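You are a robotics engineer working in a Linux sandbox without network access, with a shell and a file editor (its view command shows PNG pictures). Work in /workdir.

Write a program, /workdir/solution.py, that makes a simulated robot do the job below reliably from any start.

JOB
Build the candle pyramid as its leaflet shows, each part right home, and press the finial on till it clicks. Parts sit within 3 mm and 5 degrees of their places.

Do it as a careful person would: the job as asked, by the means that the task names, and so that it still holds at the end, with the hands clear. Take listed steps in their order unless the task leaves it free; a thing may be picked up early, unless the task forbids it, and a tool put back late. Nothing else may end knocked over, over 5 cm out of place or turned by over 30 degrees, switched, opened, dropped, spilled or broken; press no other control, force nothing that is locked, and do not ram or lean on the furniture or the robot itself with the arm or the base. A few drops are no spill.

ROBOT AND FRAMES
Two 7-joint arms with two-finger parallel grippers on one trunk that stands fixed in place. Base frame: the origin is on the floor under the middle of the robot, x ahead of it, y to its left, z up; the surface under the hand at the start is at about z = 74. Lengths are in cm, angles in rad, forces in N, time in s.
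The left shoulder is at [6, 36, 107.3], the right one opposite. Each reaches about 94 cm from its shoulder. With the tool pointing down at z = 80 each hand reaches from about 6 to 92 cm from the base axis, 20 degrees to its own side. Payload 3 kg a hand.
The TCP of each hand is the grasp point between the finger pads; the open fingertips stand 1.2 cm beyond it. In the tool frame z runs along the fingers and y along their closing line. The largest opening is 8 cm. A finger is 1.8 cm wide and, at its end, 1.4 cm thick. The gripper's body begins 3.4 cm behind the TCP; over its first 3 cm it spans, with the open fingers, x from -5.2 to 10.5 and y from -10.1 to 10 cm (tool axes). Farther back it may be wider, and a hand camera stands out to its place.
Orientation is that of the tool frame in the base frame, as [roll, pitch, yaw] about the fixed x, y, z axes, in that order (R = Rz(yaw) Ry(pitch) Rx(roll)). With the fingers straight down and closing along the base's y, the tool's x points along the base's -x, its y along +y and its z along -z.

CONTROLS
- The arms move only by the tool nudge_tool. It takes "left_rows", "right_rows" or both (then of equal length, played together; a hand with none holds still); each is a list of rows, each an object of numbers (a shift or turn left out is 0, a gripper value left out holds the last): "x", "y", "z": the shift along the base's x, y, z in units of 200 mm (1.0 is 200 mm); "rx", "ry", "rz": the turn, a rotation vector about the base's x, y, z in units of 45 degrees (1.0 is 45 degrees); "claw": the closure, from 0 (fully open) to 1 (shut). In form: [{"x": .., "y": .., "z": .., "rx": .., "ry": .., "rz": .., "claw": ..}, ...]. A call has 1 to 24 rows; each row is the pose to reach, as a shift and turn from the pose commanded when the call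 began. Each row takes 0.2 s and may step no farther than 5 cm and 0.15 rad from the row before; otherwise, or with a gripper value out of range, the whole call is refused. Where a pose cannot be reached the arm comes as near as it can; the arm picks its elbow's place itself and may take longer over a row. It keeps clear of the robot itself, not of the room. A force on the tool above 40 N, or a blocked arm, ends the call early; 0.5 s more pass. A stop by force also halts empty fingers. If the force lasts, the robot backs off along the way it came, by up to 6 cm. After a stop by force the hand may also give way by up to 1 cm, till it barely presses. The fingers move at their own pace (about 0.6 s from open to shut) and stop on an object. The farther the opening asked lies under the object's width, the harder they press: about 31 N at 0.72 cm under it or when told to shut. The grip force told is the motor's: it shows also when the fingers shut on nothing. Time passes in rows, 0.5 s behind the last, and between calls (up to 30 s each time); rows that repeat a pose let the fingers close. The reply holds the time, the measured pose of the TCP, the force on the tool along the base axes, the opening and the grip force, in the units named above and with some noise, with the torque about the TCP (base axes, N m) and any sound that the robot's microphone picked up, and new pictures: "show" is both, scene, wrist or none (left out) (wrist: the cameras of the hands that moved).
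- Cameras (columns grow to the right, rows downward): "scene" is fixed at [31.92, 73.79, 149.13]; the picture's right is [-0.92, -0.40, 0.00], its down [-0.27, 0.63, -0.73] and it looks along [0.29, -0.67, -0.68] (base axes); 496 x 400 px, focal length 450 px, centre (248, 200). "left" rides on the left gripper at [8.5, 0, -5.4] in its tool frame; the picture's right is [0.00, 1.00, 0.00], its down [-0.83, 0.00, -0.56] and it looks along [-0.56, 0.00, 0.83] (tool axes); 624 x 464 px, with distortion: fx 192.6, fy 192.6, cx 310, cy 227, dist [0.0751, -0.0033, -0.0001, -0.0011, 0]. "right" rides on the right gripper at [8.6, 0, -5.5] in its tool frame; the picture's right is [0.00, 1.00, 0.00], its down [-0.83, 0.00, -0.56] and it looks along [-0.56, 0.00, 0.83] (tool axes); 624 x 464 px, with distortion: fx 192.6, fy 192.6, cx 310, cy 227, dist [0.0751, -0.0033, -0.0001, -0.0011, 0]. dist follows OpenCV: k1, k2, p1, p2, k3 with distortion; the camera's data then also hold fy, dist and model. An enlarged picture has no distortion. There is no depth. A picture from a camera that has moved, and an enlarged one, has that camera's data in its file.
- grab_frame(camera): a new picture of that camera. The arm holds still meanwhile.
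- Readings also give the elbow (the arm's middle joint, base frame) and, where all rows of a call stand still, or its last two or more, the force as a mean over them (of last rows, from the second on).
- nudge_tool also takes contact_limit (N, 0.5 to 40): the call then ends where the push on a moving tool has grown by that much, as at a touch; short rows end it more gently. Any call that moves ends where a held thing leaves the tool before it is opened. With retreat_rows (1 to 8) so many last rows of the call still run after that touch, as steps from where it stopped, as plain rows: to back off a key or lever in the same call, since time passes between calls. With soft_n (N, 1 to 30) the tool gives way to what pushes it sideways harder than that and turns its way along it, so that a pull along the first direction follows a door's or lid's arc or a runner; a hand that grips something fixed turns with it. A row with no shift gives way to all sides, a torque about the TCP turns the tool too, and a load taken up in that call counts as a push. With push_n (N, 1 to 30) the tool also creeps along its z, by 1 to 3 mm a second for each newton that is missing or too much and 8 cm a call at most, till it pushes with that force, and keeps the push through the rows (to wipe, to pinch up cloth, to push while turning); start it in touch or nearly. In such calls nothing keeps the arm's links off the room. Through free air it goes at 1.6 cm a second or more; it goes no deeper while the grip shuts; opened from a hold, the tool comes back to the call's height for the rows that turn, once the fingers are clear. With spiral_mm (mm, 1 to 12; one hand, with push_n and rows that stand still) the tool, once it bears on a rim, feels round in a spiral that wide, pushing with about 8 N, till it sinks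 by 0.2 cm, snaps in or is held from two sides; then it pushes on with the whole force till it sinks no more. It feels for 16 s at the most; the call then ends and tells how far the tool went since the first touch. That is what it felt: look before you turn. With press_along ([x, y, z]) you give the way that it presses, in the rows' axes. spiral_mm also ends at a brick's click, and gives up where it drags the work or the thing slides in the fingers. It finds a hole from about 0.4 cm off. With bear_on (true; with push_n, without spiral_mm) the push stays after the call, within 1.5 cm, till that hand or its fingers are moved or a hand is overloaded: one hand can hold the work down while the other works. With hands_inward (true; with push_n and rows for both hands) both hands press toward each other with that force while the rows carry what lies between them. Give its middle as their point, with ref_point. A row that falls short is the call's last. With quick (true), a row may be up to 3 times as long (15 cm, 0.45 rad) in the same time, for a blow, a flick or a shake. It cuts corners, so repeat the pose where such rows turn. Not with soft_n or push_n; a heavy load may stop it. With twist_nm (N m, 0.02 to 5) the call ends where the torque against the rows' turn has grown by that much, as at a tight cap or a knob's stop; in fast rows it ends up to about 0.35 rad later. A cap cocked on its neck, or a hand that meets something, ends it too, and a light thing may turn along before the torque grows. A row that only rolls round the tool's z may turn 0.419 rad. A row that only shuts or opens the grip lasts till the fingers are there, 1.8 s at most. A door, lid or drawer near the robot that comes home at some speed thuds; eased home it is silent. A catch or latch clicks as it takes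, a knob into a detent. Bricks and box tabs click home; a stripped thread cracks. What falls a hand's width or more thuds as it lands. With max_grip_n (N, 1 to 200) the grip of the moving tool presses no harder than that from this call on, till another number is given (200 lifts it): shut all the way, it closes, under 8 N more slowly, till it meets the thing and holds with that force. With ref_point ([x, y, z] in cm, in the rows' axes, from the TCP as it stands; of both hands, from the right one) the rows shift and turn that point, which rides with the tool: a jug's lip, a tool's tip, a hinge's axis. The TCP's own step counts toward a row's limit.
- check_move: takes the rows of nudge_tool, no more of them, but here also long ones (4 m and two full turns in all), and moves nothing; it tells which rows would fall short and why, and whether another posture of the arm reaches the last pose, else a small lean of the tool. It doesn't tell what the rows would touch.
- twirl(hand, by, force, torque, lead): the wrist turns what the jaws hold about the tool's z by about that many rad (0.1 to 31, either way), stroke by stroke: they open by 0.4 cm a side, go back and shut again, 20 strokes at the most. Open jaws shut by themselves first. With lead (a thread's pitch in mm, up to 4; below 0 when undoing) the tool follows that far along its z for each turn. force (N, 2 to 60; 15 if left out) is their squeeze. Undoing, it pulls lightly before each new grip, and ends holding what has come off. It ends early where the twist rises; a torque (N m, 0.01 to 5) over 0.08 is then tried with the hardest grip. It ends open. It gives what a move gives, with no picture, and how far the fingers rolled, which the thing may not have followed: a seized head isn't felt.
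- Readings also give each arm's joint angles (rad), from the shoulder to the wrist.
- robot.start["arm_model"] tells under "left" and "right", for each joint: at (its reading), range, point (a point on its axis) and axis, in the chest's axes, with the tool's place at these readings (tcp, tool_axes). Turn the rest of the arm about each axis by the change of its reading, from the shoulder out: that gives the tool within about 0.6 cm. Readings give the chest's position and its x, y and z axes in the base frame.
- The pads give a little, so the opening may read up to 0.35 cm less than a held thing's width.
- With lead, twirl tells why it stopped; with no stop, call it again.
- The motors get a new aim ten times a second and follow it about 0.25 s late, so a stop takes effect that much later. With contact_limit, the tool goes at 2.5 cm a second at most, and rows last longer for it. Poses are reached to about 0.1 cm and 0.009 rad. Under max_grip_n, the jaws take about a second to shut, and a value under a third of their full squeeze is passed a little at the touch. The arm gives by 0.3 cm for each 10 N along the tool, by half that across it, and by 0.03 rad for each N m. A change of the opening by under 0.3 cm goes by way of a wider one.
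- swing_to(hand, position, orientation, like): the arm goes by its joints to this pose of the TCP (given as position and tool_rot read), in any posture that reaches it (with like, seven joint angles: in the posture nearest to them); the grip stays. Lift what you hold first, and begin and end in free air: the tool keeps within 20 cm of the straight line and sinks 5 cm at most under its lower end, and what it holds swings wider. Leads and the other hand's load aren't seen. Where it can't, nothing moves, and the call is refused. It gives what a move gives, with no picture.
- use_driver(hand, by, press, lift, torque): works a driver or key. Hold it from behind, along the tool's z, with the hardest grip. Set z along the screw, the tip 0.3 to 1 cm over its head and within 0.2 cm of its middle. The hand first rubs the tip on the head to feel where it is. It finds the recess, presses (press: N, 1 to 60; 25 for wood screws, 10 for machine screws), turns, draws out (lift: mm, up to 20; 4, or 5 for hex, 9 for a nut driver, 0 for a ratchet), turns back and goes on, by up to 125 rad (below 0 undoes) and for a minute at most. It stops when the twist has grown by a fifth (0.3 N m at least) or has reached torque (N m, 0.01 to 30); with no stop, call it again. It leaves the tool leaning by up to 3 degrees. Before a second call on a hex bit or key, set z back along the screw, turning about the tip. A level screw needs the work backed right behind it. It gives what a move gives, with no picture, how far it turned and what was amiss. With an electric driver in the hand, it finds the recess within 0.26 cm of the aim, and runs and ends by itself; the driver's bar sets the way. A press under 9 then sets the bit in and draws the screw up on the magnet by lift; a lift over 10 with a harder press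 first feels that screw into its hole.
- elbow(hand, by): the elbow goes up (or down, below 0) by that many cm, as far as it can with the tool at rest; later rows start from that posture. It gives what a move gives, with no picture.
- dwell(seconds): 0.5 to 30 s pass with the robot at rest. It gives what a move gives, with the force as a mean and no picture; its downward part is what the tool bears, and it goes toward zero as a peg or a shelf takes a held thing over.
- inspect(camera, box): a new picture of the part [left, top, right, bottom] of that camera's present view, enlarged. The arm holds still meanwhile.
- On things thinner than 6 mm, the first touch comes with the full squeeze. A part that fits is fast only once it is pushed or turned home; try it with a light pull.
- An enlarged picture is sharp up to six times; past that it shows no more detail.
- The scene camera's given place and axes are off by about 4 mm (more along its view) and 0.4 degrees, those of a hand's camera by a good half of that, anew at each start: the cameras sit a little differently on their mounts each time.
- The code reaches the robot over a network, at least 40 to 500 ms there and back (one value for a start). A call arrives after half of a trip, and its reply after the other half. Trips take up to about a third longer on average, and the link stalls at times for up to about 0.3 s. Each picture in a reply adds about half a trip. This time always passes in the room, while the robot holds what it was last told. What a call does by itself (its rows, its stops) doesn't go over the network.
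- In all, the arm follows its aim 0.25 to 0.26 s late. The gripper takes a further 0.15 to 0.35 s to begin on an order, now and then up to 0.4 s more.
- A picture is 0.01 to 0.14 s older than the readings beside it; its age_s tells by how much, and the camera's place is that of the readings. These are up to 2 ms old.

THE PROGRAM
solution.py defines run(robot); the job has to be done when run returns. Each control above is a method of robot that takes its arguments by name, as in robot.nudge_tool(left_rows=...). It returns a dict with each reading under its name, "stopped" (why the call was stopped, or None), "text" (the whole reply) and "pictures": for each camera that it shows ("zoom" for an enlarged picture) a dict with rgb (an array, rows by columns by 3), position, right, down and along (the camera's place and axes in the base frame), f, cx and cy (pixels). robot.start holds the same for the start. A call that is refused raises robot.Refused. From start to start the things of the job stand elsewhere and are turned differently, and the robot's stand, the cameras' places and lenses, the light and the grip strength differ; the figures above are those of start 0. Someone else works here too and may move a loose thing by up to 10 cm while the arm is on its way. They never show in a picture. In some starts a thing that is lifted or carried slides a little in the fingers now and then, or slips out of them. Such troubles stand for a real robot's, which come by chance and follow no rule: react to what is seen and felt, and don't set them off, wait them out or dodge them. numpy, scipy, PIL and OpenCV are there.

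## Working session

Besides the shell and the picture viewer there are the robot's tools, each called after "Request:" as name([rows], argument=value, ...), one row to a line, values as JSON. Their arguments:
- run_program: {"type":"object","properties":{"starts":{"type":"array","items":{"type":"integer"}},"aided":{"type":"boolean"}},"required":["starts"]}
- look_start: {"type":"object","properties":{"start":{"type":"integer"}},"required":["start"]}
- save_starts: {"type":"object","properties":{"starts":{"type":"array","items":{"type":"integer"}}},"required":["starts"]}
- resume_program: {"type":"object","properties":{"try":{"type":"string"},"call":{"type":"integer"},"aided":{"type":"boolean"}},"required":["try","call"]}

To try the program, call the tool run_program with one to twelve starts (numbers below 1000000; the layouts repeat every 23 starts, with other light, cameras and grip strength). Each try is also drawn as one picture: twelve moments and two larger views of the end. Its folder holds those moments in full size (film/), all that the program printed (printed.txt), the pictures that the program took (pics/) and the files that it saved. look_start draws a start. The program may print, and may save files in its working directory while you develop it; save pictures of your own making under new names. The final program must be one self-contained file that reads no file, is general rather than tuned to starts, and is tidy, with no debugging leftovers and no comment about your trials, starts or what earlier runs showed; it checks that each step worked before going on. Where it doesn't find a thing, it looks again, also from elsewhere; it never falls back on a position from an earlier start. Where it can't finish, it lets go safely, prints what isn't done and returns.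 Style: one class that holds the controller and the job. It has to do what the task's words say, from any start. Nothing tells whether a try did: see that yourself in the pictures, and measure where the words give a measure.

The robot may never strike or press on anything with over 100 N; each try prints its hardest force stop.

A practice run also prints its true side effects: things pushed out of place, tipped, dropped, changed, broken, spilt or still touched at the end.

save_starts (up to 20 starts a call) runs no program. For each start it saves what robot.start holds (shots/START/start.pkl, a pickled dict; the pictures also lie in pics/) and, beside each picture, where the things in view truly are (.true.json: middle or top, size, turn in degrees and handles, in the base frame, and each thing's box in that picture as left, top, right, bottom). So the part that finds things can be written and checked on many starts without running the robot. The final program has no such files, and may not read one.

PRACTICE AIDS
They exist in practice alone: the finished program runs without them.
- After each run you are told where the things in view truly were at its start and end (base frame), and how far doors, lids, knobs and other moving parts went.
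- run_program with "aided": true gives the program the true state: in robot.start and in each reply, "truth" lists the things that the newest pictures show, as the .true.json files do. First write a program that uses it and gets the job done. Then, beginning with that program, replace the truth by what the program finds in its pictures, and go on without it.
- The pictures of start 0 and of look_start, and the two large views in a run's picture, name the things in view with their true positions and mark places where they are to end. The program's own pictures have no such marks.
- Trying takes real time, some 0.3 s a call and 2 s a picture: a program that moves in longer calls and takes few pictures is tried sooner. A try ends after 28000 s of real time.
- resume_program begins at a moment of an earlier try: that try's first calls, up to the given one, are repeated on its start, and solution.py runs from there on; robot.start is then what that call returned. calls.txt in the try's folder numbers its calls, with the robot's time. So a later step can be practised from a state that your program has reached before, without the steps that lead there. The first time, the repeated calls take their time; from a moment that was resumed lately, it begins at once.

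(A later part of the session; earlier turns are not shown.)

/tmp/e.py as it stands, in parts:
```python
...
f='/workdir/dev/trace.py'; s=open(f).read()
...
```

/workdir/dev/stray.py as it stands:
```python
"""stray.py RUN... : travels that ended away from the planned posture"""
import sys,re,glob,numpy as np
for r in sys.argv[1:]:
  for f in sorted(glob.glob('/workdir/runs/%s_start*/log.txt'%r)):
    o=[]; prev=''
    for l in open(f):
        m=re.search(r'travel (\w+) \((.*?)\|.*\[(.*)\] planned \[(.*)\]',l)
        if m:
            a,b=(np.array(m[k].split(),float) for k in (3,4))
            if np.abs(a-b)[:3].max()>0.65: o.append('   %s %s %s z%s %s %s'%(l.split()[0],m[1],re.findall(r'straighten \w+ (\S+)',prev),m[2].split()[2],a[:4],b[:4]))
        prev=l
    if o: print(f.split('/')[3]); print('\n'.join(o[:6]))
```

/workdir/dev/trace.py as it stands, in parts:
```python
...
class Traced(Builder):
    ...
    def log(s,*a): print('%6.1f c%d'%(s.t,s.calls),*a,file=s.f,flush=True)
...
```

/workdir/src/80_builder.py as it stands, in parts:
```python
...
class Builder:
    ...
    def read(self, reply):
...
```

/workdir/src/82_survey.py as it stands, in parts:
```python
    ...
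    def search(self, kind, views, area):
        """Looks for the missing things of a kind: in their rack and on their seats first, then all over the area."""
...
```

```bash
cd /workdir && cat src/82_survey.py; cat dev/ev.sh dev/lg.sh dev/ed.py
```

```text
    # ------------------------------------------------------------ surveying the table
    def floor(self, without=None):
        """The height map of the low things on which others may rest."""
        things = self.all_of(BASE, CANDLE_TRAY, VANE_TRAY, TURNTABLE)
        bodies = [(thing.kind.shape, thing.place) for thing in things if thing is not without]
        return cv2.erode(height_map(bodies, self.ground, self.ground + 3.3), disc(0.3))

    def free_fit(self, kind, start, views, others):
        """A fit of a thing that is neither held nor seated; all but the parts stand flat on the table."""
        def fitted(start):
            return judged_fit(kind.shape, start, views, others, LOOSE if kind.carrier else FLAT,
                              reach=0.4 + 0.03 * kind.shape.radius)

        fit = fitted(start if kind.carrier else pose((*start[:2, 3], self.ground), heading(start) * UP))
        if kind is VANE and fit.score > FOUND / 2:
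            twin = fit.place @ stem_roll(np.pi)
            if peg_evidence(twin, views, others) > peg_evidence(fit.place, views, others) + 0.05:
                return fitted(twin)
        return fit

    def adopt(self, kind, starts, views):
        """Takes the starts that fit the views well as things of that kind, as many as are missing."""
        fits = [self.free_fit(kind, start, views, self.bodies()) for start in starts]
        for fit in sorted(fits, key=lambda f: -f.score):
            if fit.score > FOUND and self.missing(kind) and not coincides(kind.shape, fit.place, self.bodies()):
                self.things.append(Record(kind=kind, place=fit.place, seat=None, aside=False))

    def missing(self, kind):
        return kind.count - len(self.all_of(kind))

    def search(self, kind, views, area):
        """Looks for the missing things of a kind: in their rack and on their seats first, then all over the area."""
        self.adopt(kind, self.slot_places(kind) + self.seat_places(kind), views)
        if self.missing(kind):
            mark_known(views, self.bodies())
            count = self.missing(kind) + (self.surveys > 1)
            if kind.material == FELT:
                starts = tray_guesses(kind, views, self.ground, self.table)
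            else:
                starts = guesses(kind, views, self.floor(), area, 9 + 3 * count)[:2 + 2 * count]
            self.adopt(kind, starts, views)

    def take_stock(self, views):
        """Finds the things that are missing in the views, and maps whatever else lies on the table."""
        for kind in VANE_TRAY, CANDLE_TRAY, LEAFLET, TURNTABLE:
            if self.missing(kind):
                self.search(kind, views, self.table)
        mark_known(views, self.bodies())
        unknown = np.uint8(clutter_map(views, self.ground, self.table) > self.ground + 0.3)
        heaps = cv2.morphologyEx(unknown, cv2.MORPH_OPEN, disc(4.5))
        printed = height_map([(LEAFLET.shape, leaflet.place) for leaflet in self.all_of(LEAFLET)], 0) > 0
        area = cv2.dilate(np.uint8(self.table), disc(2)) > (heaps | printed)
        for kind in CANDLE, PILLAR, BAR, VANE, HUB, TREE, TOADSTOOL, ACORN, FINIAL:
            if self.missing(kind):
                self.search(kind, views, area)
        mark_known(views, self.bodies())
        self.clutter = clutter_map(views, self.ground, self.table)

    def first_look(self, views):
        """Finds the table and the base, and calibrates the cameras on the base: from afar, then from near."""
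        for arm in self.arms:
            arm.tone = table_tone([view for view in views if view.arm is arm])
        self.things, self.table = [], table_cells(views, self.ground)
        self.search(BASE, views, self.table)
        if self.missing(BASE):
            raise RuntimeError('the base is not in sight')
        base = self.things[0]
        base.place = calibrate(self.arms, views, base.place)
        self.take_stock(views)
        views += self.side_views(3, 11)
        base.place = calibrate(self.arms, views, base.place)
        self.ground, self.calibrated = base.place[2, 3], True
        for arm in self.arms:
            self.stay(arm, 1)

    def find_base(self, views):
        """Finds the base again, wherever it now stands with all that sits on it."""
        base = self.all_of(BASE)[0]
        if not self.refit(base, views):
            mark_known(views, [])
            fits = [self.free_fit(BASE, start, views, [])
                    for start in guesses(BASE, views, height_map([], self.ground), self.table, 12)[:4]]
            fit = max(fits, key=lambda f: f.score, default=None)
            if not fit or fit.score < FOUND / 2:
                raise RuntimeError('the base is not in sight')
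            self.relocate(base, nearest_alike(BASE, fit.place, base.place))

    def review(self, things, views):
        """Measures the things anew, forgets those that are gone and notes which parts sit home."""
        for thing in things:
            if not self.refit(thing, views):
                self.forget(thing)
            elif thing.kind.carrier:
                self.note_seat(thing, 1 if thing.seat is None else 2)

    def survey(self):
        """Looks the table over and brings all that is known up to date; where a part lies close to an unknown
        thing, it also takes that thing's heights."""
        views = self.overview()
        if not self.calibrated:
            self.first_look(views)
        self.find_base(views)
        if self.riders(self.all_of(BASE)[0]):
            views += self.side_views(9, 12)
        self.review([thing for thing in self.in_order()[1:] if not self.holder(thing)], views)
        self.take_stock(views)
        for thing in self.in_order():
            if thing.kind.carrier and thing.seat is None and not self.holder(thing):
                self.note_seat(thing)
        near, sounded = cv2.dilate(self.clutter, np.ones((81, 81))), []
        for point in [moved(thing.place, thing.kind.shape.middle) for thing in self.loose(*STEPS)]:
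            if height_at(near, point) > self.ground + 4 and all(length(point - other) > 9 for other in sounded):
                sounded.append(point)
                views.append(self.sound(point))
        if sounded:
            mark_known(views, self.bodies())
            self.clutter = clutter_map(views, self.ground, self.table)

    # ------------------------------------------------------------ keeping track
    def in_order(self):
        return [thing for kind in (BASE, CANDLE_TRAY, VANE_TRAY, LEAFLET, *STEPS) for thing in self.all_of(kind)]

    def forget(self, thing):
        self.things = [t for t in self.things if t is not thing]
        for rider in self.riders(thing):
            rider.seat = None

    def relocate(self, thing, place):
        """Notes a new pose of a thing and of all that sits on it."""
        for rider in self.riders(thing):
            self.relocate(rider, place @ inverse(thing.place) @ rider.place)
        thing.place = place
        arm = self.holder(thing)
        if arm:
            arm.grip = Record(tool=inverse(place) @ arm.tool, width=arm.grip.width, cost=0)

    def find_spin(self, thing, views):
        """Finds how far the turntable or the hub has spun, by its pegs or sockets and the parts on them, from
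        the views that show them all; of turns that look alike, it takes the least."""
        key = moved(thing.place, thing.kind.key.edges[:, 0])
        views = [view for view in views if in_picture(view, pixels_of(view, key)[0]).all()]
        riders = [rider for rider in self.riders(thing) if length(rider.kind.seats[0][:2, 3]) > 0]
        angles = np.linspace(-0.5, 0.5, 181) * (2 * np.pi if riders and thing.kind is TURNTABLE else thing.kind.period)
        turns = np.array([thing.place @ spin(angle) @ inverse(thing.place) for angle in angles])
        mark_known(views, [], [(arm.load.kind.shape, arm.load.place) for arm in self.arms if arm.load])
        scores = likeness(thing.kind.key, turns @ thing.place, views, 0.12) + 0.01
        scores += sum(likeness(rider.kind.shape, turns @ rider.place, views, 0.3) for rider in riders)
        best = np.argmax(scores * (1 + 0.2 * np.exp(-np.square(angles / 0.15))))
        for body in thing, *riders:
            body.place = turns[best] @ body.place

    def second_guesses(self, thing, views, lost):
        """Other likely poses of a thing: between the pads, near its last pose or, if lost, lying close by."""
        kind, arm = thing.kind, self.holder(thing)
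        mark_known(views, self.bodies(thing))
        if arm:
            places = places_in_jaws(arm)
            return places[distinct(kind, places, likeness(kind.shape, places, views, 0.25, 70), 3)]
        starts = polished(kind, np.array([thing.place] * 5), views, 1.2)[:2]
        if lost and kind.carrier:
            near = length(MAP_SPOTS - moved(thing.place, kind.mark)[:2]) < 6
            starts = guesses(kind, views, self.floor(thing), near, 8)[:2] + starts
        return [start for start in starts if not coincides(kind.shape, start, self.bodies(thing))]

    def refit(self, thing, views, about=None):
        """Measures a thing anew near its last pose; tells whether it is there, as a seated one is while hidden."""
        def fitted(start):
            if arm:
                return judged_fit(kind.shape, start, views, others, HELD, arm.tool)
            if thing.seat is not None:
                return judged_fit(shape, start, views, others, SEATED, thing.place if about is None else about)
            return self.free_fit(kind, start, views, others)

        kind, arm = thing.kind, self.holder(thing)
        if thing.seat is not None and kind.key:
            self.find_spin(thing, views)
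        shape, members = self.measured(thing)
        others = self.bodies(*members)
        fit = fitted(places_in_jaws(arm)[0] if arm else thing.place)
        if fit.score < (SURE if kind.carrier else FOUND) and thing.seat is None:
            for start in self.second_guesses(thing, views, fit.score < FOUND):
                second = fitted(start)
                fit = second if second.score > fit.score + 0.05 else fit
        if fit.score > (FOUND if thing.seat is None and not arm else FOUND / 2):
            self.relocate(thing, nearest_alike(kind, fit.place, thing.place))
            return True
        return thing.seat is not None and fit.shown < HIDDEN

    def must_refit(self, thing, views, about=None):
        if not self.refit(thing, views, about):
            raise RuntimeError(f'the {thing.kind.name} is not where it was expected')

    def note_seat(self, thing, leniency=1.0):
        """Notes whether a part sits right home, and on which seat."""
        kind, thing.seat = thing.kind, None
        if kind is FINIAL and not self.clicked:
            return
        for seat, place in zip(self.free_seats(kind), self.seat_places(kind)):
            homes = place @ kind.aspects[kind.aspect_costs <= ALIKE]
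            home = homes[turn_between(homes, thing.place).argmin()]
            turn = angle_between(home[:3, 2], thing.place[:3, 2]) if is_round(kind) else turn_between(home, thing.place)
            off = moved(thing.place - home, kind.shape.middle * is_round(kind))
            if length(off / (0.4, 0.4, 0.25)) < leniency and turn < 0.11 * leniency:
                thing.seat = seat
                if kind is not VANE:
                    self.relocate(thing, seated_pose(kind, home, thing.place))
#!/bin/bash
# ev.sh RUN_START [from to]: main events only
d=/workdir/runs/${1%_*}_start${1#*_}; awk -v a=${2:-0} -v b=${3:-99999} '$1>=a && $1<=b' $d/log.txt | grep -E 'TURN|REVIEW|CLINGS|SECURE|FETCH|SEAT|LAY_DOWN|TROUBLE|SURVEY|NOTE|FAILED|heard|stock|SETBACK' | sed -E 's/ grip \(.*goal/ goal/; s/ cpu [0-9]+//; s/ c[0-9]+ / /; s/cmd.*heard/heard/; s/\[.*\] d .*\] / /; s/RuntimeError//' | cut -c1-130
#!/bin/bash
# lg.sh RUN_START from_t to_t : log without survey listings
d=$(ls -d /workdir/runs/${1%_*}_start${1#*_}); awk -v a=$2 -v b=$3 '$1>=a && $1<=b' $d/log.txt | grep -v '^ *[0-9.]* c[0-9]*      [a-z]' | cut -c1-${4:-210}
def sub(f,a,b,n=1):
    f='/workdir/src/'+f if '/' not in f else f
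    s=open(f).read(); assert s.count(a)>=1,(f,a); assert n==0 or s.count(a)==n,(f,a,s.count(a)); open(f,'w').write(s.replace(a,b))
def swap(f,start,end,new):
    """replaces from the start marker up to (not including) the end marker"""
    f='/workdir/src/'+f if '/' not in f else f
    s=open(f).read(); assert s.count(start)==1,(start,s.count(start)); i=s.index(start); j=s.index(end,i+1) if end else len(s); open(f,'w').write(s[:i]+new+s[j:])
```

```bash
cd /workdir && dev/ev.sh 030_180 | head -60 | cut -c1-230
```

```text
   0.0 SURVEY
  24.6 stock#0 missing []
  72.5 REVIEW
  72.5 stock#24 missing []
  90.4 FETCH turntable left cost 0.0 seat 0  goal (75.75 11.45 76.27 | -0.0 0.0 47.1)
 118.0 SEAT turntable left cost 0.0 seat 0  goal (75.75 11.45 76.27 | 0.0 0.0 137.1)
 150.4   NOTE turntable 0 off [-0.02 -0.04  0.03] 0.0 deg
 150.4 FETCH toadstool right cost 2.3 seat 0  goal (74.82 7.54 77.04 | -0.0 0.0 76.6)
 185.8 SEAT toadstool right cost 4.0 seat 0  goal (74.82 7.54 77.04 | -0.0 0.0 91.6)
 222.3   NOTE toadstool 0 off [0.03 0.19 0.08] 3.5 deg
 222.3 FETCH acorn left cost 5.5 seat 0  goal (79.58 12.59 77.03 | 0.0 0.3 61.3)
 248.9 LAY_DOWN acorn left cost 11.5 seat None  goal (52.50 5.00 73.89 | 0.0 0.0 -45.0)
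 271.8 FETCH acorn left cost 5.5 seat 0  goal (79.58 12.59 77.03 | 0.0 0.3 61.3)
 294.9 LAY_DOWN acorn left cost 11.5 seat None  goal (52.50 5.00 73.89 | 0.0 0.0 -45.0)
 309.6 FETCH acorn left cost 5.5 seat 0  goal (79.58 12.59 77.03 | 0.0 0.3 61.3)
 332.6 LAY_DOWN acorn left cost 11.5 seat None  goal (52.50 5.00 73.89 | 0.0 0.0 -45.0)
 347.2 FETCH acorn left cost 5.5 seat 0  goal (79.58 12.59 77.03 | 0.0 0.3 61.3)
 370.4 LAY_DOWN acorn left cost 11.5 seat None  goal (52.50 5.00 73.89 | 0.0 0.0 -45.0)
 385.0 FETCH acorn left cost 5.5 seat 0  goal (79.58 12.59 77.03 | 0.0 0.3 61.3)
 408.8 LAY_DOWN acorn left cost 11.5 seat None  goal (52.50 5.00 73.89 | 0.0 0.0 -45.0)
 423.2 FETCH acorn left cost 5.5 seat 0  goal (79.58 12.59 77.03 | 0.0 0.3 61.3)
 445.6 LAY_DOWN acorn left cost 11.5 seat None  goal (52.50 5.00 73.89 | 0.0 0.0 -45.0)
 460.2 FETCH acorn left cost 5.5 seat 0  goal (79.58 12.59 77.03 | 0.0 0.3 61.3)
 482.8 LAY_DOWN acorn left cost 11.5 seat None  goal (52.50 5.00 73.89 | 0.0 0.0 -45.0)
 497.3 FETCH acorn left cost 5.5 seat 0  goal (79.58 12.59 77.03 | 0.0 0.3 61.3)
 520.5 LAY_DOWN acorn left cost 11.5 seat None  goal (52.50 5.00 73.89 | 0.0 0.0 -45.0)
 534.9 FETCH acorn left cost 5.5 seat 0  goal (79.58 12.59 77.03 | 0.0 0.3 61.3)
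 557.7 LAY_DOWN acorn left cost 11.5 seat None  goal (52.50 5.00 73.89 | 0.0 0.0 -45.0)
 572.4 FETCH acorn left cost 5.5 seat 0  goal (79.58 12.59 77.03 | 0.0 0.3 61.3)
 595.2 LAY_DOWN acorn left cost 11.5 seat None  goal (52.50 5.00 73.89 | 0.0 0.0 -45.0)
 609.6 FETCH acorn left cost 5.5 seat 0  goal (79.58 12.59 77.03 | 0.0 0.3 61.3)
 632.7 LAY_DOWN acorn left cost 11.5 seat None  goal (52.50 5.00 73.89 | 0.0 0.0 -45.0)
 647.3 FETCH acorn left cost 5.5 seat 0  goal (79.58 12.59 77.03 | 0.0 0.3 61.3)
 670.8 LAY_DOWN acorn left cost 11.5 seat None  goal (52.50 5.00 73.89 | 0.0 0.0 -45.0)
 685.3 FETCH acorn left cost 5.5 seat 0  goal (79.58 12.59 77.03 | 0.0 0.3 61.3)
 708.7 LAY_DOWN acorn left cost 11.5 seat None  goal (52.50 5.00 73.89 | 0.0 0.0 -45.0)
 723.2 FETCH acorn left cost 5.5 seat 0  goal (79.58 12.59 77.03 | 0.0 0.3 61.3)
 745.9 LAY_DOWN acorn left cost 11.5 seat None  goal (52.50 5.00 73.89 | 0.0 0.0 -45.0)
 760.3 FETCH acorn left cost 5.5 seat 0  goal (79.58 12.59 77.03 | 0.0 0.3 61.3)
 782.5 LAY_DOWN acorn left cost 11.5 seat None  goal (52.50 5.00 73.89 | 0.0 0.0 -45.0)
 796.9 FETCH acorn left cost 5.5 seat 0  goal (79.58 12.59 77.03 | 0.0 0.3 61.3)
 819.1 LAY_DOWN acorn left cost 11.5 seat None  goal (52.50 5.00 73.89 | 0.0 0.0 -45.0)
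 833.3 FETCH acorn left cost 5.5 seat 0  goal (79.58 12.59 77.03 | 0.0 0.3 61.3)
 855.7 LAY_DOWN acorn left cost 11.5 seat None  goal (52.50 5.00 73.89 | 0.0 0.0 -45.0)
 869.5 FETCH acorn left cost 5.5 seat 0  goal (79.58 12.59 77.03 | 0.0 0.3 61.3)
 890.2 LAY_DOWN acorn left cost 11.5 seat None  goal (52.50 5.00 73.89 | 0.0 0.0 -45.0)
 904.5 FETCH acorn left cost 5.5 seat 0  goal (79.58 12.59 77.03 | 0.0 0.3 61.3)
 926.7 LAY_DOWN acorn left cost 11.5 seat None  goal (52.50 5.00 73.89 | 0.0 0.0 -45.0)
 940.9 FETCH acorn left cost 5.5 seat 0  goal (79.58 12.59 77.03 | 0.0 0.3 61.3)
 963.1 LAY_DOWN acorn left cost 11.5 seat None  goal (52.50 5.00 73.89 | 0.0 0.0 -45.0)
 977.0 FETCH acorn left cost 5.5 seat 0  goal (79.58 12.59 77.03 | 0.0 0.3 61.3)
 998.9 LAY_DOWN acorn left cost 11.5 seat None  goal (52.50 5.00 73.89 | 0.0 0.0 -45.0)
1012.9 FETCH acorn left cost 5.5 seat 0  goal (79.58 12.59 77.03 | 0.0 0.3 61.3)
1035.4 LAY_DOWN acorn left cost 11.5 seat None  goal (52.50 5.00 73.89 | 0.0 0.0 -45.0)
1049.6 FETCH acorn left cost 5.5 seat 0  goal (79.58 12.59 77.03 | 0.0 0.3 61.3)
1071.4 LAY_DOWN acorn left cost 11.5 seat None  goal (52.50 5.00 73.89 | 0.0 0.0 -45.0)
1085.8 FETCH acorn left cost 5.5 seat 0  goal (79.58 12.59 77.03 | 0.0 0.3 61.3)
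1107.4 LAY_DOWN acorn left cost 11.5 seat None  goal (52.50 5.00 73.89 | 0.0 0.0 -45.0)
1121.3 FETCH acorn left cost 5.5 seat 0  goal (79.58 12.59 77.03 | 0.0 0.3 61.3)
1142.7 LAY_DOWN acorn left cost 11.5 seat None  goal (52.50 5.00 73.89 | 0.0 0.0 -45.0)
```

```bash
cd /workdir && cp -r src bak/src_030 && grep -n "failures" src/*.py | cut -c1-170 && cat src/50_arms.py | sed -n 1,143p
```

```text
src/50_arms.py:75:                  play=np.zeros(3), load=None, grip=None, failures=[])
src/60_plans.py:116:        for failed in arm.failures:
src/86_job.py:25:                arm.failures.append(planned)
src/86_job.py:29:            arm.failures.append(planned)
src/86_job.py:55:            arm.failures.append(start)
src/86_job.py:178:        arm.failures.append(goal() @ arm.grip.tool)
# ---------------------------------------------------------------- the hands and the arms
FINGER = make_shape(prism(STEEL, [(0, 1.2), (0, -.5), (.9, -2.2), (.9, -3.4), (2.5, -3.4), (2.5, -2.2), (1.5, -.5),
                                  (1.5, 1.2)], -.9, .9, ACROSS_X, .33))
PALM = make_shape(
    prism(STEEL, [(-1.8, -3.4), (-2.3, -10.5), (2.3, -10.5), (1.8, -3.4)], -10.3, 10.3, ACROSS_Y, .6),
    prism(STEEL, [(-1.8, -3.5), (-3.2, -9), (-3.2, -11.3), (3.2, -11.3), (3.2, -9), (1.8, -3.5)], -6, 6, ACROSS_Y, .6))
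FITTINGS = make_shape(
    block(STEEL, (-5.2, -2), (-1.7, 1.7), (-8.2, -4.4), step=.6),
    prism(STEEL, [(2.5, -9), (2.5, -10.5), (8, -9.2), (11.1, -6.9), (9.2, -4.8), (7.3, -6.1)], -1.3, 1.3, ACROSS_Y, .6),
    prism(STEEL, circle(4.6, 16), -16, -11.2, step=.8), prism(STEEL, circle(5.5, 16), -26, -16, step=1.5),
    block(STEEL, (-2.5, 2.5), (-9.5, 9.5), (-15.5, -11), step=1))
HAND_BALLS = np.array([(0, 0, -2), (0, -5, -7), (0, 5, -7), (6, 0, -7), (0, 0, -15), (0, 0, -23)], float)
FOREARM_BALLS = np.array([(-.5, 0), (4, 0), (8, 0), (8, 7), (6, 14), (2, 20), (0, 27), (0, 35)])    # inward, back
BALL, LINK = 7.0, 6.2   # the radius of these balls against the other arm, and against things
FULL_OPENING = 8.0
CAMERA, CAMERA_PITCH = np.array([8.5, 0, -5.4]), 0.98    # its place on the hand, and its dip with the fingers down


def skin(shape, spacing):
    """Points about that far apart on a shape's surface, those on its creases first."""
    points = np.vstack([shape.edges[shape.crease > 0, 0], shape.faces[:, 0]])
    return points[np.unique(np.floor(points / spacing), axis=0, return_index=True)[1]].astype(np.float32)


FINGER_SKIN = np.vstack([FINGER.hull, skin(FINGER, 0.6)])
BODY_SKIN = np.vstack([PALM.hull, FITTINGS.hull, skin(PALM, 1.2), skin(FITTINGS, 1.2)])


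def finger_places(opening):
    return [spin(angle) @ pose((0, opening / 2, 0)) for angle in (0, np.pi)]


def finger_skin(opening):
    return np.vstack([moved(place, FINGER_SKIN) for place in finger_places(opening)])


def hand_bodies(tool, opening):
    return [(FINGER, tool @ place) for place in finger_places(opening - 0.1)] + [(PALM, tool), (FITTINGS, tool)]


def pointing(position, yaw=0.0, tilt=0.0):
    """A tool pose with the fingers down, tilted ahead (camera low) and then turned about the vertical."""
    return pose(position, (0, 0, yaw)) @ pose(turn=(0, np.pi - tilt, 0))


def frame(position, axes):
    place = pose(position)
    place[:3, :3] = Rotation.from_matrix(np.transpose(axes)).as_matrix()
    return place


def tool_pose(name, reply):
    return pose(reply[f'{name}_position'], Rotation.from_euler('xyz', reply[f'{name}_tool_rot']).as_rotvec())


def camera_pose(picture):
    return frame(picture['position'], [picture[axis] for axis in ('right', 'down', 'along')])


def make_arm(name, start):
    """An arm's kinematic model in the base frame and its camera, yet to be calibrated."""
    model, chest = start['arm_model'][name], frame(start['chest position'], start['chest axes'])
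    axes, (low, high) = unit(model['axis']) @ chest[:3, :3].T, np.transpose(model['range'])
    margins = np.array([.08, .08, .08, .08, .08, .08, .25])
    picture = start['pictures'][name]
    lens = Record(f=picture['f'], centre=np.array([picture['cx'], picture['cy']]), dist=picture['dist'],
                  size=np.array(np.shape(picture['rgb'])[1::-1]),
                  mount=inverse(tool_pose(name, start)) @ camera_pose(picture))
    return Record(name=name, side=1 if name == 'left' else -1, at=np.array(model['at']), axes=axes,
                  points=moved(chest, np.array(model['point'])), crosses=np.cross(np.eye(3), axes[:, None]),
                  home=chest @ frame(model['tcp'], model['tool_axes']),
                  low=np.maximum(low + margins, [-9, -9, -9, 0.62, -2.3, 0.2, -9]),
                  high=np.minimum(high - margins, [9, 9, 9, 9, 2.3, 9, 9]),
                  lens=lens, correction=np.eye(4), shift=np.zeros(3), bias=np.zeros(3), tone=None,
                  play=np.zeros(3), load=None, grip=None, failures=[])


def arm_chain(arm, joints):
    """The tool's poses, and each joint's points and axes, for rows of joint angles."""
    turn, shift = np.tile(np.eye(3), (len(joints), 1, 1)), 0
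    points, axes = np.empty((2, len(joints), 7, 3))
    for k, angle in enumerate((joints - arm.at).T[..., None, None]):
        points[:, k], axes[:, k] = turn @ arm.points[k] + shift, turn @ arm.axes[k]
        cross = arm.crosses[k]
        turn = turn @ (np.eye(3) + np.sin(angle) * cross + (1 - np.cos(angle)) * (cross @ cross))
        shift = points[:, k] - turn @ arm.points[k]
    tools = np.tile(np.eye(4), (len(joints), 1, 1))
    tools[:, :3, :3], tools[:, :3, 3] = turn, shift
    return tools @ arm.home, points, axes


def arm_balls(arm, joints):
    """Centres of the balls that cover the forearm and the wrist."""
    _, points, axes = arm_chain(arm, joints)
    wrist, inward, along = points[:, 5], -arm.side * axes[:, 5], axes[:, 4]
    back = along * np.sign(((points[:, 3] - wrist) * along).sum(1, keepdims=True))
    return wrist[:, None] + FOREARM_BALLS @ np.stack([inward, back], 1)


def spread_over(tools, points):
    """Points given in the tool frame, for each of the tool poses."""
    return points @ tools[:, :3, :3].transpose(0, 2, 1) + tools[:, None, :3, 3]


def solve_arm(arm, targets):
    """Joint angles with the elbow up for each tool pose, and their strain (infinite where out of reach)."""
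    joints = np.tile(arm.at * [1, 1, 0, 1, 0, 1, 1], (len(targets), 1))
    middle, ease = (arm.low + arm.high) / 2, np.array([1, 1, .6, 1, 1, 1, 3])
    for attempt in range(16):
        tools, points, axes = arm_chain(arm, joints)
        twist = np.cross(tools[:, :3, :3], targets[:, :3, :3], axis=1).sum(2)
        error = np.c_[(targets[:, :3, 3] - tools[:, :3, 3]) / 40, twist / 2]
        if attempt == 0:
            match = (tools[:, :3, :2] * targets[:, :3, :2]).sum((1, 2))
            joints[:, 6] += np.arctan2((twist * axes[:, 6]).sum(1), match)
            continue
        rates = np.concatenate([np.cross(axes, tools[:, None, :3, 3] - points) / 40, axes], 2)
        pull = -joints * [0, 0, .15, 0, .1, 0, 0] * (attempt < 12)
        eased = rates * ease[:, None]
        wanted = error - np.einsum('njk,nj->nk', rates, pull)
        step = pull + (eased @ np.linalg.solve(rates.transpose(0, 2, 1) @ eased + 0.004 * np.eye(6),
                                               wanted[..., None]))[..., 0]
        joints += step / np.maximum(1, np.abs(step).max(1, keepdims=True) / 0.5)
        joints[:, :6] = np.clip(joints[:, :6], arm.low[:6], arm.high[:6])
    joints[:, 6] = middle[6] + wrapped(joints[:, 6] - middle[6])
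    margin = np.minimum(joints - arm.low, arm.high - joints)
    crossed = np.maximum(0, -arm.side * points[:, 5, 1] - 8)
    strain = np.square(np.maximum(0, 1 - margin / 0.4)).sum(1) + 0.2 * joints[:, 4] ** 2 + (crossed / 14) ** 2
    return joints, np.where((length(error) < 0.004) & (margin.min(1) >= 0) & (crossed < 28), strain, np.inf)


def within_reach(arm, tools):
    """The tool poses, with those that are too far away drawn in towards the shoulder."""
    tools, far = tools.copy(), np.arange(len(tools))
    for _ in range(10):
        joints, strain = solve_arm(arm, tools[far])
        far = far[np.isinf(strain) & (joints[:, 3] < arm.low[3] + 0.15)]
        if not len(far):
            break
        tools[far, :2, 3] -= 1.5 * unit(tools[far, :2, 3] - arm.points[1, :2])
    return tools
```

```bash
cd /workdir && dev/lg.sh 030_180 222 335 200 | head -70; python dev/stray.py 030 | head -40 | cut -c1-200
```

```text
 222.3 c99   spin turntable 0.0
 222.3 c99   fit#43 turntable seated OK ['0.51/0.53'] sh 1.8 d [ 0.02  0.06 -0.02] [-0.3  0.2 -0.5] (75.74 11.46 76.27 | 0.3 0.1 136.3)
 222.3 c99   fit#44 toadstool loose OK ['0.37/0.45', '0.37/0.46'] sh 1.9 d [0.03 0.19 0.08] [ 3.3  1.3 -0.3] (74.83 7.77 77.14 | 1.4 -3.0 90.6)
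 222.3 c99   NOTE toadstool 0 off [0.03 0.19 0.08] 3.5 deg
 222.3 c99 FETCH acorn left cost 5.5 seat 0  grip (0.16 0.00 3.18 | 180.0 -12.0 180.0) skew 0.00 asp | 0.0 0.0 0.0) goal (79.58 12.59 77.03 | 0.0 0.3 61.3) cpu 73
 236.1 c100    travel left (56.42 33.97 85.10 | 179.9 -11.9 -176.9) [ 0.1  0.3 -0.   2.2  0.   0.8  0.1] planned [ 0.   0.3 -0.   2.2  0.   0.8  0.1]
 236.1 c101   fit#45 acorn loose OK ['0.59/0.67'] sh 0.7 d [-0.03  0.02  0.02] [-0.   0.1  1.2] (56.17 33.97 74.81 | -0.0 0.1 4.2)
 240.4 c104   fit#46 acorn loose OK ['0.57/0.65'] sh 0.7 d [-0.01 -0.   -0.04] [-0.1  0.3  1.1] (56.16 33.96 74.77 | -0.1 0.4 5.3)
 246.8 c107    cmd l 2 {} (56.35 33.99 77.95 | -180.0 -12.5 -174.6) F [-0.2, 0.6, 0.2] w 2.73 13.1
 248.9 c109   fit#47 acorn held OK ['0.64/0.71'] sh 0.8 d [ 0.06 -0.16  0.08] [-0.3 -0.   0.1] (56.22 33.82 78.30 | -0.3 0.5 5.5)
 248.9 c109 LAY_DOWN acorn left cost 11.5 seat None  grip (0.13 0.15 3.10 | 179.7 -12.0 180.0) skew 0.00 asp | 0.0 0.0 0.0) goal (52.50 5.00 73.89 | 0.0 0.0 -45.0) cpu 76
 257.3 c110    travel right (45.83 -42.01 105.86 | 179.9 0.2 179.8) [ 0.2 -0.5 -0.3  2.5 -0.2  1.  -0. ] planned [-0.1 -0.4 -0.1  2.5 -0.   1.  -0.1]
 261.2 c111    travel left (52.66 5.03 80.16 | 179.6 -11.9 135.1) [ 0.4  0.6  0.2  2.  -0.2  0.8 -0. ] planned [ 0.5  0.6  0.1  2.  -0.1  0.8 -0.1]
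 261.2 c111    travel left (52.66 5.03 80.16 | 179.6 -11.9 135.1) [ 0.4  0.6  0.2  2.  -0.2  0.8 -0. ] planned [ 0.5  0.6  0.1  2.  -0.1  0.8 -0.1]
 261.2 c112   fit#48 acorn held OK ['0.64/0.70'] sh 0.8 d [ 0.11 -0.11  0.  ] [-0.1 -0.2 -0. ] (52.57 4.91 77.06 | 0.1 -0.2 -44.9)
 263.5 c113    bring () rest [-0.03 -0.04  0.02] 0.3 deg
 266.4 c114    cmd l 13 {'contact_limit': 5} (52.68 5.10 77.01 | 179.6 -11.9 135.1) F [-0.3, 0.3, -0.1] w 2.73 13.8 TOUCH 10 
 266.4 c114    bring (0.2,) rest [ 0.09 -0.02  1.02] 0.3 deg
 268.1 c115    cmd l 2 {} (52.64 5.13 77.01 | 179.6 -11.9 135.1) F [0.5, 0.5, -0.5] w 4.12 0.1
 268.1 c116   free acorn [0.47 0.19 0.2 ]
 271.8 c118   fit#49 acorn loose OK ['0.57/0.63'] sh 0.7 d [-0.12  0.14  0.01] [0.  0.1 0.2] (52.48 5.12 73.91 | -0.1 0.1 -44.7)
 271.8 c118 FETCH acorn left cost 5.5 seat 0  grip (0.16 0.00 3.18 | 180.0 -12.0 180.0) skew 0.00 asp | 0.0 0.0 0.0) goal (79.58 12.59 77.03 | 0.0 0.3 61.3) cpu 85
 281.9 c119    travel left (52.53 4.92 84.95 | -179.9 -11.9 135.0) [ 0.4  0.5  0.2  2.  -0.2  0.9 -0.1] planned [ 0.5  0.5  0.1  2.  -0.1  0.9 -0.1]
 281.9 c120   fit#50 acorn loose OK ['0.63/0.68'] sh 0.7 d [ 0.01 -0.01 -0.01] [-0.  -0.1  0.1] (52.49 5.11 73.90 | 0.0 0.0 -44.7)
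 286.4 c123   fit#51 acorn loose OK ['0.58/0.64'] sh 0.7 d [-0.01  0.04 -0.01] [0.1 0.2 0.6] (52.48 5.15 73.89 | -0.0 0.2 -44.1)
 292.8 c126    cmd l 2 {} (52.64 4.97 77.06 | -179.9 -12.0 136.0) F [0.1, 0.6, -0.1] w 2.71 12.9
 294.9 c128   fit#52 acorn held OK ['0.64/0.69'] sh 0.8 d [-0.08 -0.08  0.02] [0.4 0.4 0.1] (52.34 5.07 77.46 | -0.1 0.5 -43.8)
 294.9 c128 LAY_DOWN acorn left cost 11.5 seat None  grip (0.20 0.11 3.15 | -180.0 -11.4 179.9) skew 0.00 asp | 0.0 0.0 0.0) goal (52.50 5.00 73.89 | 0.0 0.0 -45.0) cpu 88
 299.0 c129    travel left (52.74 4.89 80.07 | -179.9 -11.5 134.6) [ 0.4  0.6  0.2  2.  -0.2  0.8 -0. ] planned [ 0.5  0.6  0.1  2.  -0.1  0.8 -0.1]
 299.0 c130   fit#53 acorn held OK ['0.65/0.70'] sh 0.8 d [-0.01 -0.02  0.04] [-0.1 -0.   0. ] (52.50 4.94 76.95 | -0.1 -0.0 -45.3)
 301.3 c131    bring () rest [-0.05  0.02  0.03] 0.2 deg
 304.2 c132    cmd l 13 {'contact_limit': 5} (52.71 4.97 77.05 | -179.9 -11.5 134.7) F [0.4, 0.3, 0.2] w 2.71 13.4 TOUCH 10 
 304.2 c132    bring (0.2,) rest [-0.03  0.02  1.05] 0.2 deg
 305.9 c133    cmd l 2 {} (52.72 4.97 77.05 | -179.9 -11.5 134.7) F [-0.6, -0.3, -0.5] w 4.1 0.0
 305.9 c134   free acorn [0.55 0.18 0.22]
 309.6 c136   fit#54 acorn loose OK ['0.58/0.64'] sh 0.7 d [-0.01  0.02 -0.01] [-0.   0.  -0.4] (52.46 5.04 73.92 | -0.0 0.0 -45.6)
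 309.6 c136 FETCH acorn left cost 5.5 seat 0  grip (0.16 0.00 3.18 | 180.0 -12.0 180.0) skew 0.00 asp | 0.0 0.0 0.0) goal (79.58 12.59 77.03 | 0.0 0.3 61.3) cpu 97
 319.7 c137    travel left (52.66 5.07 85.00 | -179.9 -12.0 134.7) [ 0.4  0.5  0.2  2.  -0.2  0.9 -0.1] planned [ 0.5  0.5  0.1  2.  -0.1  0.9 -0.1]
 319.7 c138   fit#55 acorn loose OK ['0.62/0.67'] sh 0.7 d [-0.   -0.01 -0.01] [ 0.  -0.1  0.4] (52.46 5.03 73.91 | 0.0 -0.0 -45.1)
 324.2 c141   fit#56 acorn loose OK ['0.59/0.65'] sh 0.7 d [-0.01  0.01  0.  ] [ 0.1  0.2 -0.5] (52.45 5.04 73.91 | -0.1 0.2 -45.7)
 330.6 c144    cmd l 2 {} (52.56 4.86 77.09 | -179.7 -12.3 134.3) F [-0.8, 0.3, -0.3] w 2.71 12.9
 332.6 c146   fit#57 acorn held OK ['0.65/0.70'] sh 0.8 d [-0.07 -0.1   0.03] [0.  0.3 0.1] (52.28 4.89 77.42 | -0.5 0.6 -45.5)
 332.6 c146 LAY_DOWN acorn left cost 11.5 seat None  grip (0.15 0.11 3.15 | 179.8 -11.7 179.9) skew 0.00 asp | 0.0 0.0 0.0) goal (52.50 5.00 73.89 | 0.0 0.0 -45.0) cpu 99
030_start173
   68.6 left ['9.9'] z91.79 [-2.1 -0.3  2.3  2.2] [0.1 0.3 0.2 2.2]
   88.2 left ['9.8'] z99.98 [-2.9 -1.4  1.6  0.8] [-0.2  0.9  0.1  0.8]
   119.6 left ['2.4'] z83.28 [-2.7 -1.1  2.8  1.1] [0.3 1.1 0.  1.1]
   119.6 left [] z83.28 [-2.7 -1.1  2.8  1.1] [0.3 1.1 0.  1.1]
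   140.8 left ['0.1'] z82.30 [-2.1 -1.   2.8  1.3] [0.6 1.  0.2 1.3]
   166.9 left ['2.0'] z97.69 [-2.8 -0.7  2.4  1.5] [-0.3  0.6  0.1  1.5]
030_start176
   55.8 left ['2.7'] z88.67 [-0.2  0.3  0.7  2.4] [0.4 0.2 0.  2.4]
030_start181
   242.9 right ['1.8'] z88.52 [0.8 1.1 0.3 1. ] [ 1.2  1.1 -0.4  1. ]
030_start182
   65.0 left ['4.3'] z89.12 [-0.6  0.2  0.9  2.5] [ 0.3  0.1 -0.   2.5]
030_start189
   1278.5 left ['17.4'] z98.01 [ 2.   0.4 -1.3  2.3] [-1.  -0.7  1.7  2.4]
```

```bash
cd /workdir && cat > /tmp/sc.py <<'E'
import glob,re,collections,numpy as np
D=collections.defaultdict(list)
for d in sorted(glob.glob('runs/02[6-9]_start*')+glob.glob('runs/030_start*')):
    try: L=open(d+'/log.txt').read().split('\n')
    except: continue
    on=False
    for l in L:
        if 'REVIEW' in l: on=True; continue
        if on and 'stock#' in l: break
        m=re.search(r"fit#\d+ (.*?) loose (OK|FAILED) \[(.*?)\]",l)
        if on and m:
            s=max(float(x.strip(" '").split('/')[0]) for x in m.group(3).split(','))
            D[m.group(1)].append((s,d[5:]))
for k,v in D.items():
    v.sort(); print(k,len(v),'med %.2f'%np.median([a for a,_ in v]),' '.join('%.2f(%s)'%(a,b[:3]+'_'+b[9:]) for a,b in v[:5]))
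E
python /tmp/sc.py; dev/ev.sh 030_174 | grep -n -i -B1 -A6 "hub" | head -50
```

```text
candle tray 46 med 0.66 0.59(029_166) 0.60(027_142) 0.60(030_173) 0.61(027_138) 0.61(030_174)
leaflet 43 med 0.49 0.27(027_158) 0.33(030_173) 0.37(029_169) 0.40(029_162) 0.41(029_172)
turntable 46 med 0.65 0.55(029_166) 0.57(030_174) 0.58(027_158) 0.58(030_175) 0.58(030_182)
fir tree 45 med 0.59 0.42(026_124) 0.42(029_170) 0.47(029_164) 0.48(026_129) 0.48(027_141)
toadstool 46 med 0.47 0.35(030_179) 0.38(027_156) 0.39(026_121) 0.41(029_165) 0.44(027_140)
acorn 46 med 0.50 0.41(030_174) 0.43(030_182) 0.44(026_123) 0.44(030_179) 0.45(027_138)
candle 184 med 0.59 0.35(027_150) 0.46(030_173) 0.50(027_138) 0.50(030_175) 0.51(027_150)
pillar 92 med 0.58 0.43(029_166) 0.43(029_166) 0.47(030_174) 0.52(026_124) 0.52(027_143)
bridge bar 46 med 0.68 0.59(030_174) 0.60(029_163) 0.60(030_175) 0.61(027_158) 0.61(030_179)
hub 46 med 0.64 0.31(030_174) 0.54(026_124) 0.54(029_170) 0.54(030_177) 0.55(026_123)
vane 275 med 0.74 0.55(026_116) 0.60(026_116) 0.61(026_116) 0.61(030_174) 0.62(030_174)
finial 46 med 0.57 0.40(026_131) 0.45(030_177) 0.51(027_138) 0.51(027_145) 0.51(030_173)
vane tray 45 med 0.66 0.59(026_124) 0.59(029_170) 0.60(030_177) 0.61(027_155) 0.61(029_164)
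47- 926.9   NOTE bridge bar 0 off [-0.01 -0.09  0.04] 0.4 deg
48: 926.9 FETCH hub left cost 7.1 seat 0  goal (65.47 -3.50 90.48 | 0.0 -0.1 -150.0)
49: 961.3   fit#158 hub loose FAILED ['0.10/0.13', '0.19/0.22', '0.16/0.18', '0.15/0.17', '0.16/0.19'] sh 1.1 d [0. 0. 0.] [ 0. -0.  
50: 961.3 TROUBLE ('the hub is not where it was expected')
51: 961.3 SETBACK ('the hub is not where it was expected') 
52- 967.4 SURVEY
53-1017.4 REVIEW
54:1017.4   fit#174 hub loose FAILED ['0.19/0.21', '0.25/0.26', '0.21/0.22', '0.26/0.27', '0.22/0.24'] sh 2.3 d [0. 0. 0.] [ 0. -0.  
55-1017.4 stock#182 missing []
56:1017.4 FETCH hub right cost 0.8 seat 0  goal (65.57 -3.70 90.45 | -0.0 -0.0 89.8)
57:1045.7 SEAT hub right cost 0.0 seat 0  goal (65.57 -3.70 90.45 | -0.0 0.0 164.8)
58:1082.1   NOTE hub 0 off [ 0.   -0.03 -0.03] 0.1 deg
59-1082.1 FETCH vane right cost 4.6 seat 1  goal (64.12 -5.12 92.37 | -0.0 -0.0 -135.5)
60-1106.1 LAY_DOWN vane right cost 10.9 seat None  goal (53.81 -38.92 76.19 | -41.0 8.0 0.0)
61-1123.9 FETCH vane left cost 4.3 seat 4  goal (66.98 -2.32 92.37 | 0.0 0.0 44.5)
62-1142.4 SEAT vane left cost 1.2 seat 2  goal (66.05 -5.66 92.37 | -0.0 0.0 -75.5)
63-1170.3   NOTE vane 2 off [0. 0. 0.] 0.0 deg
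64-1170.3 FETCH vane right cost 4.3 seat 5  goal (65.04 -1.77 92.38 | -0.2 -1.8 105.1)
```

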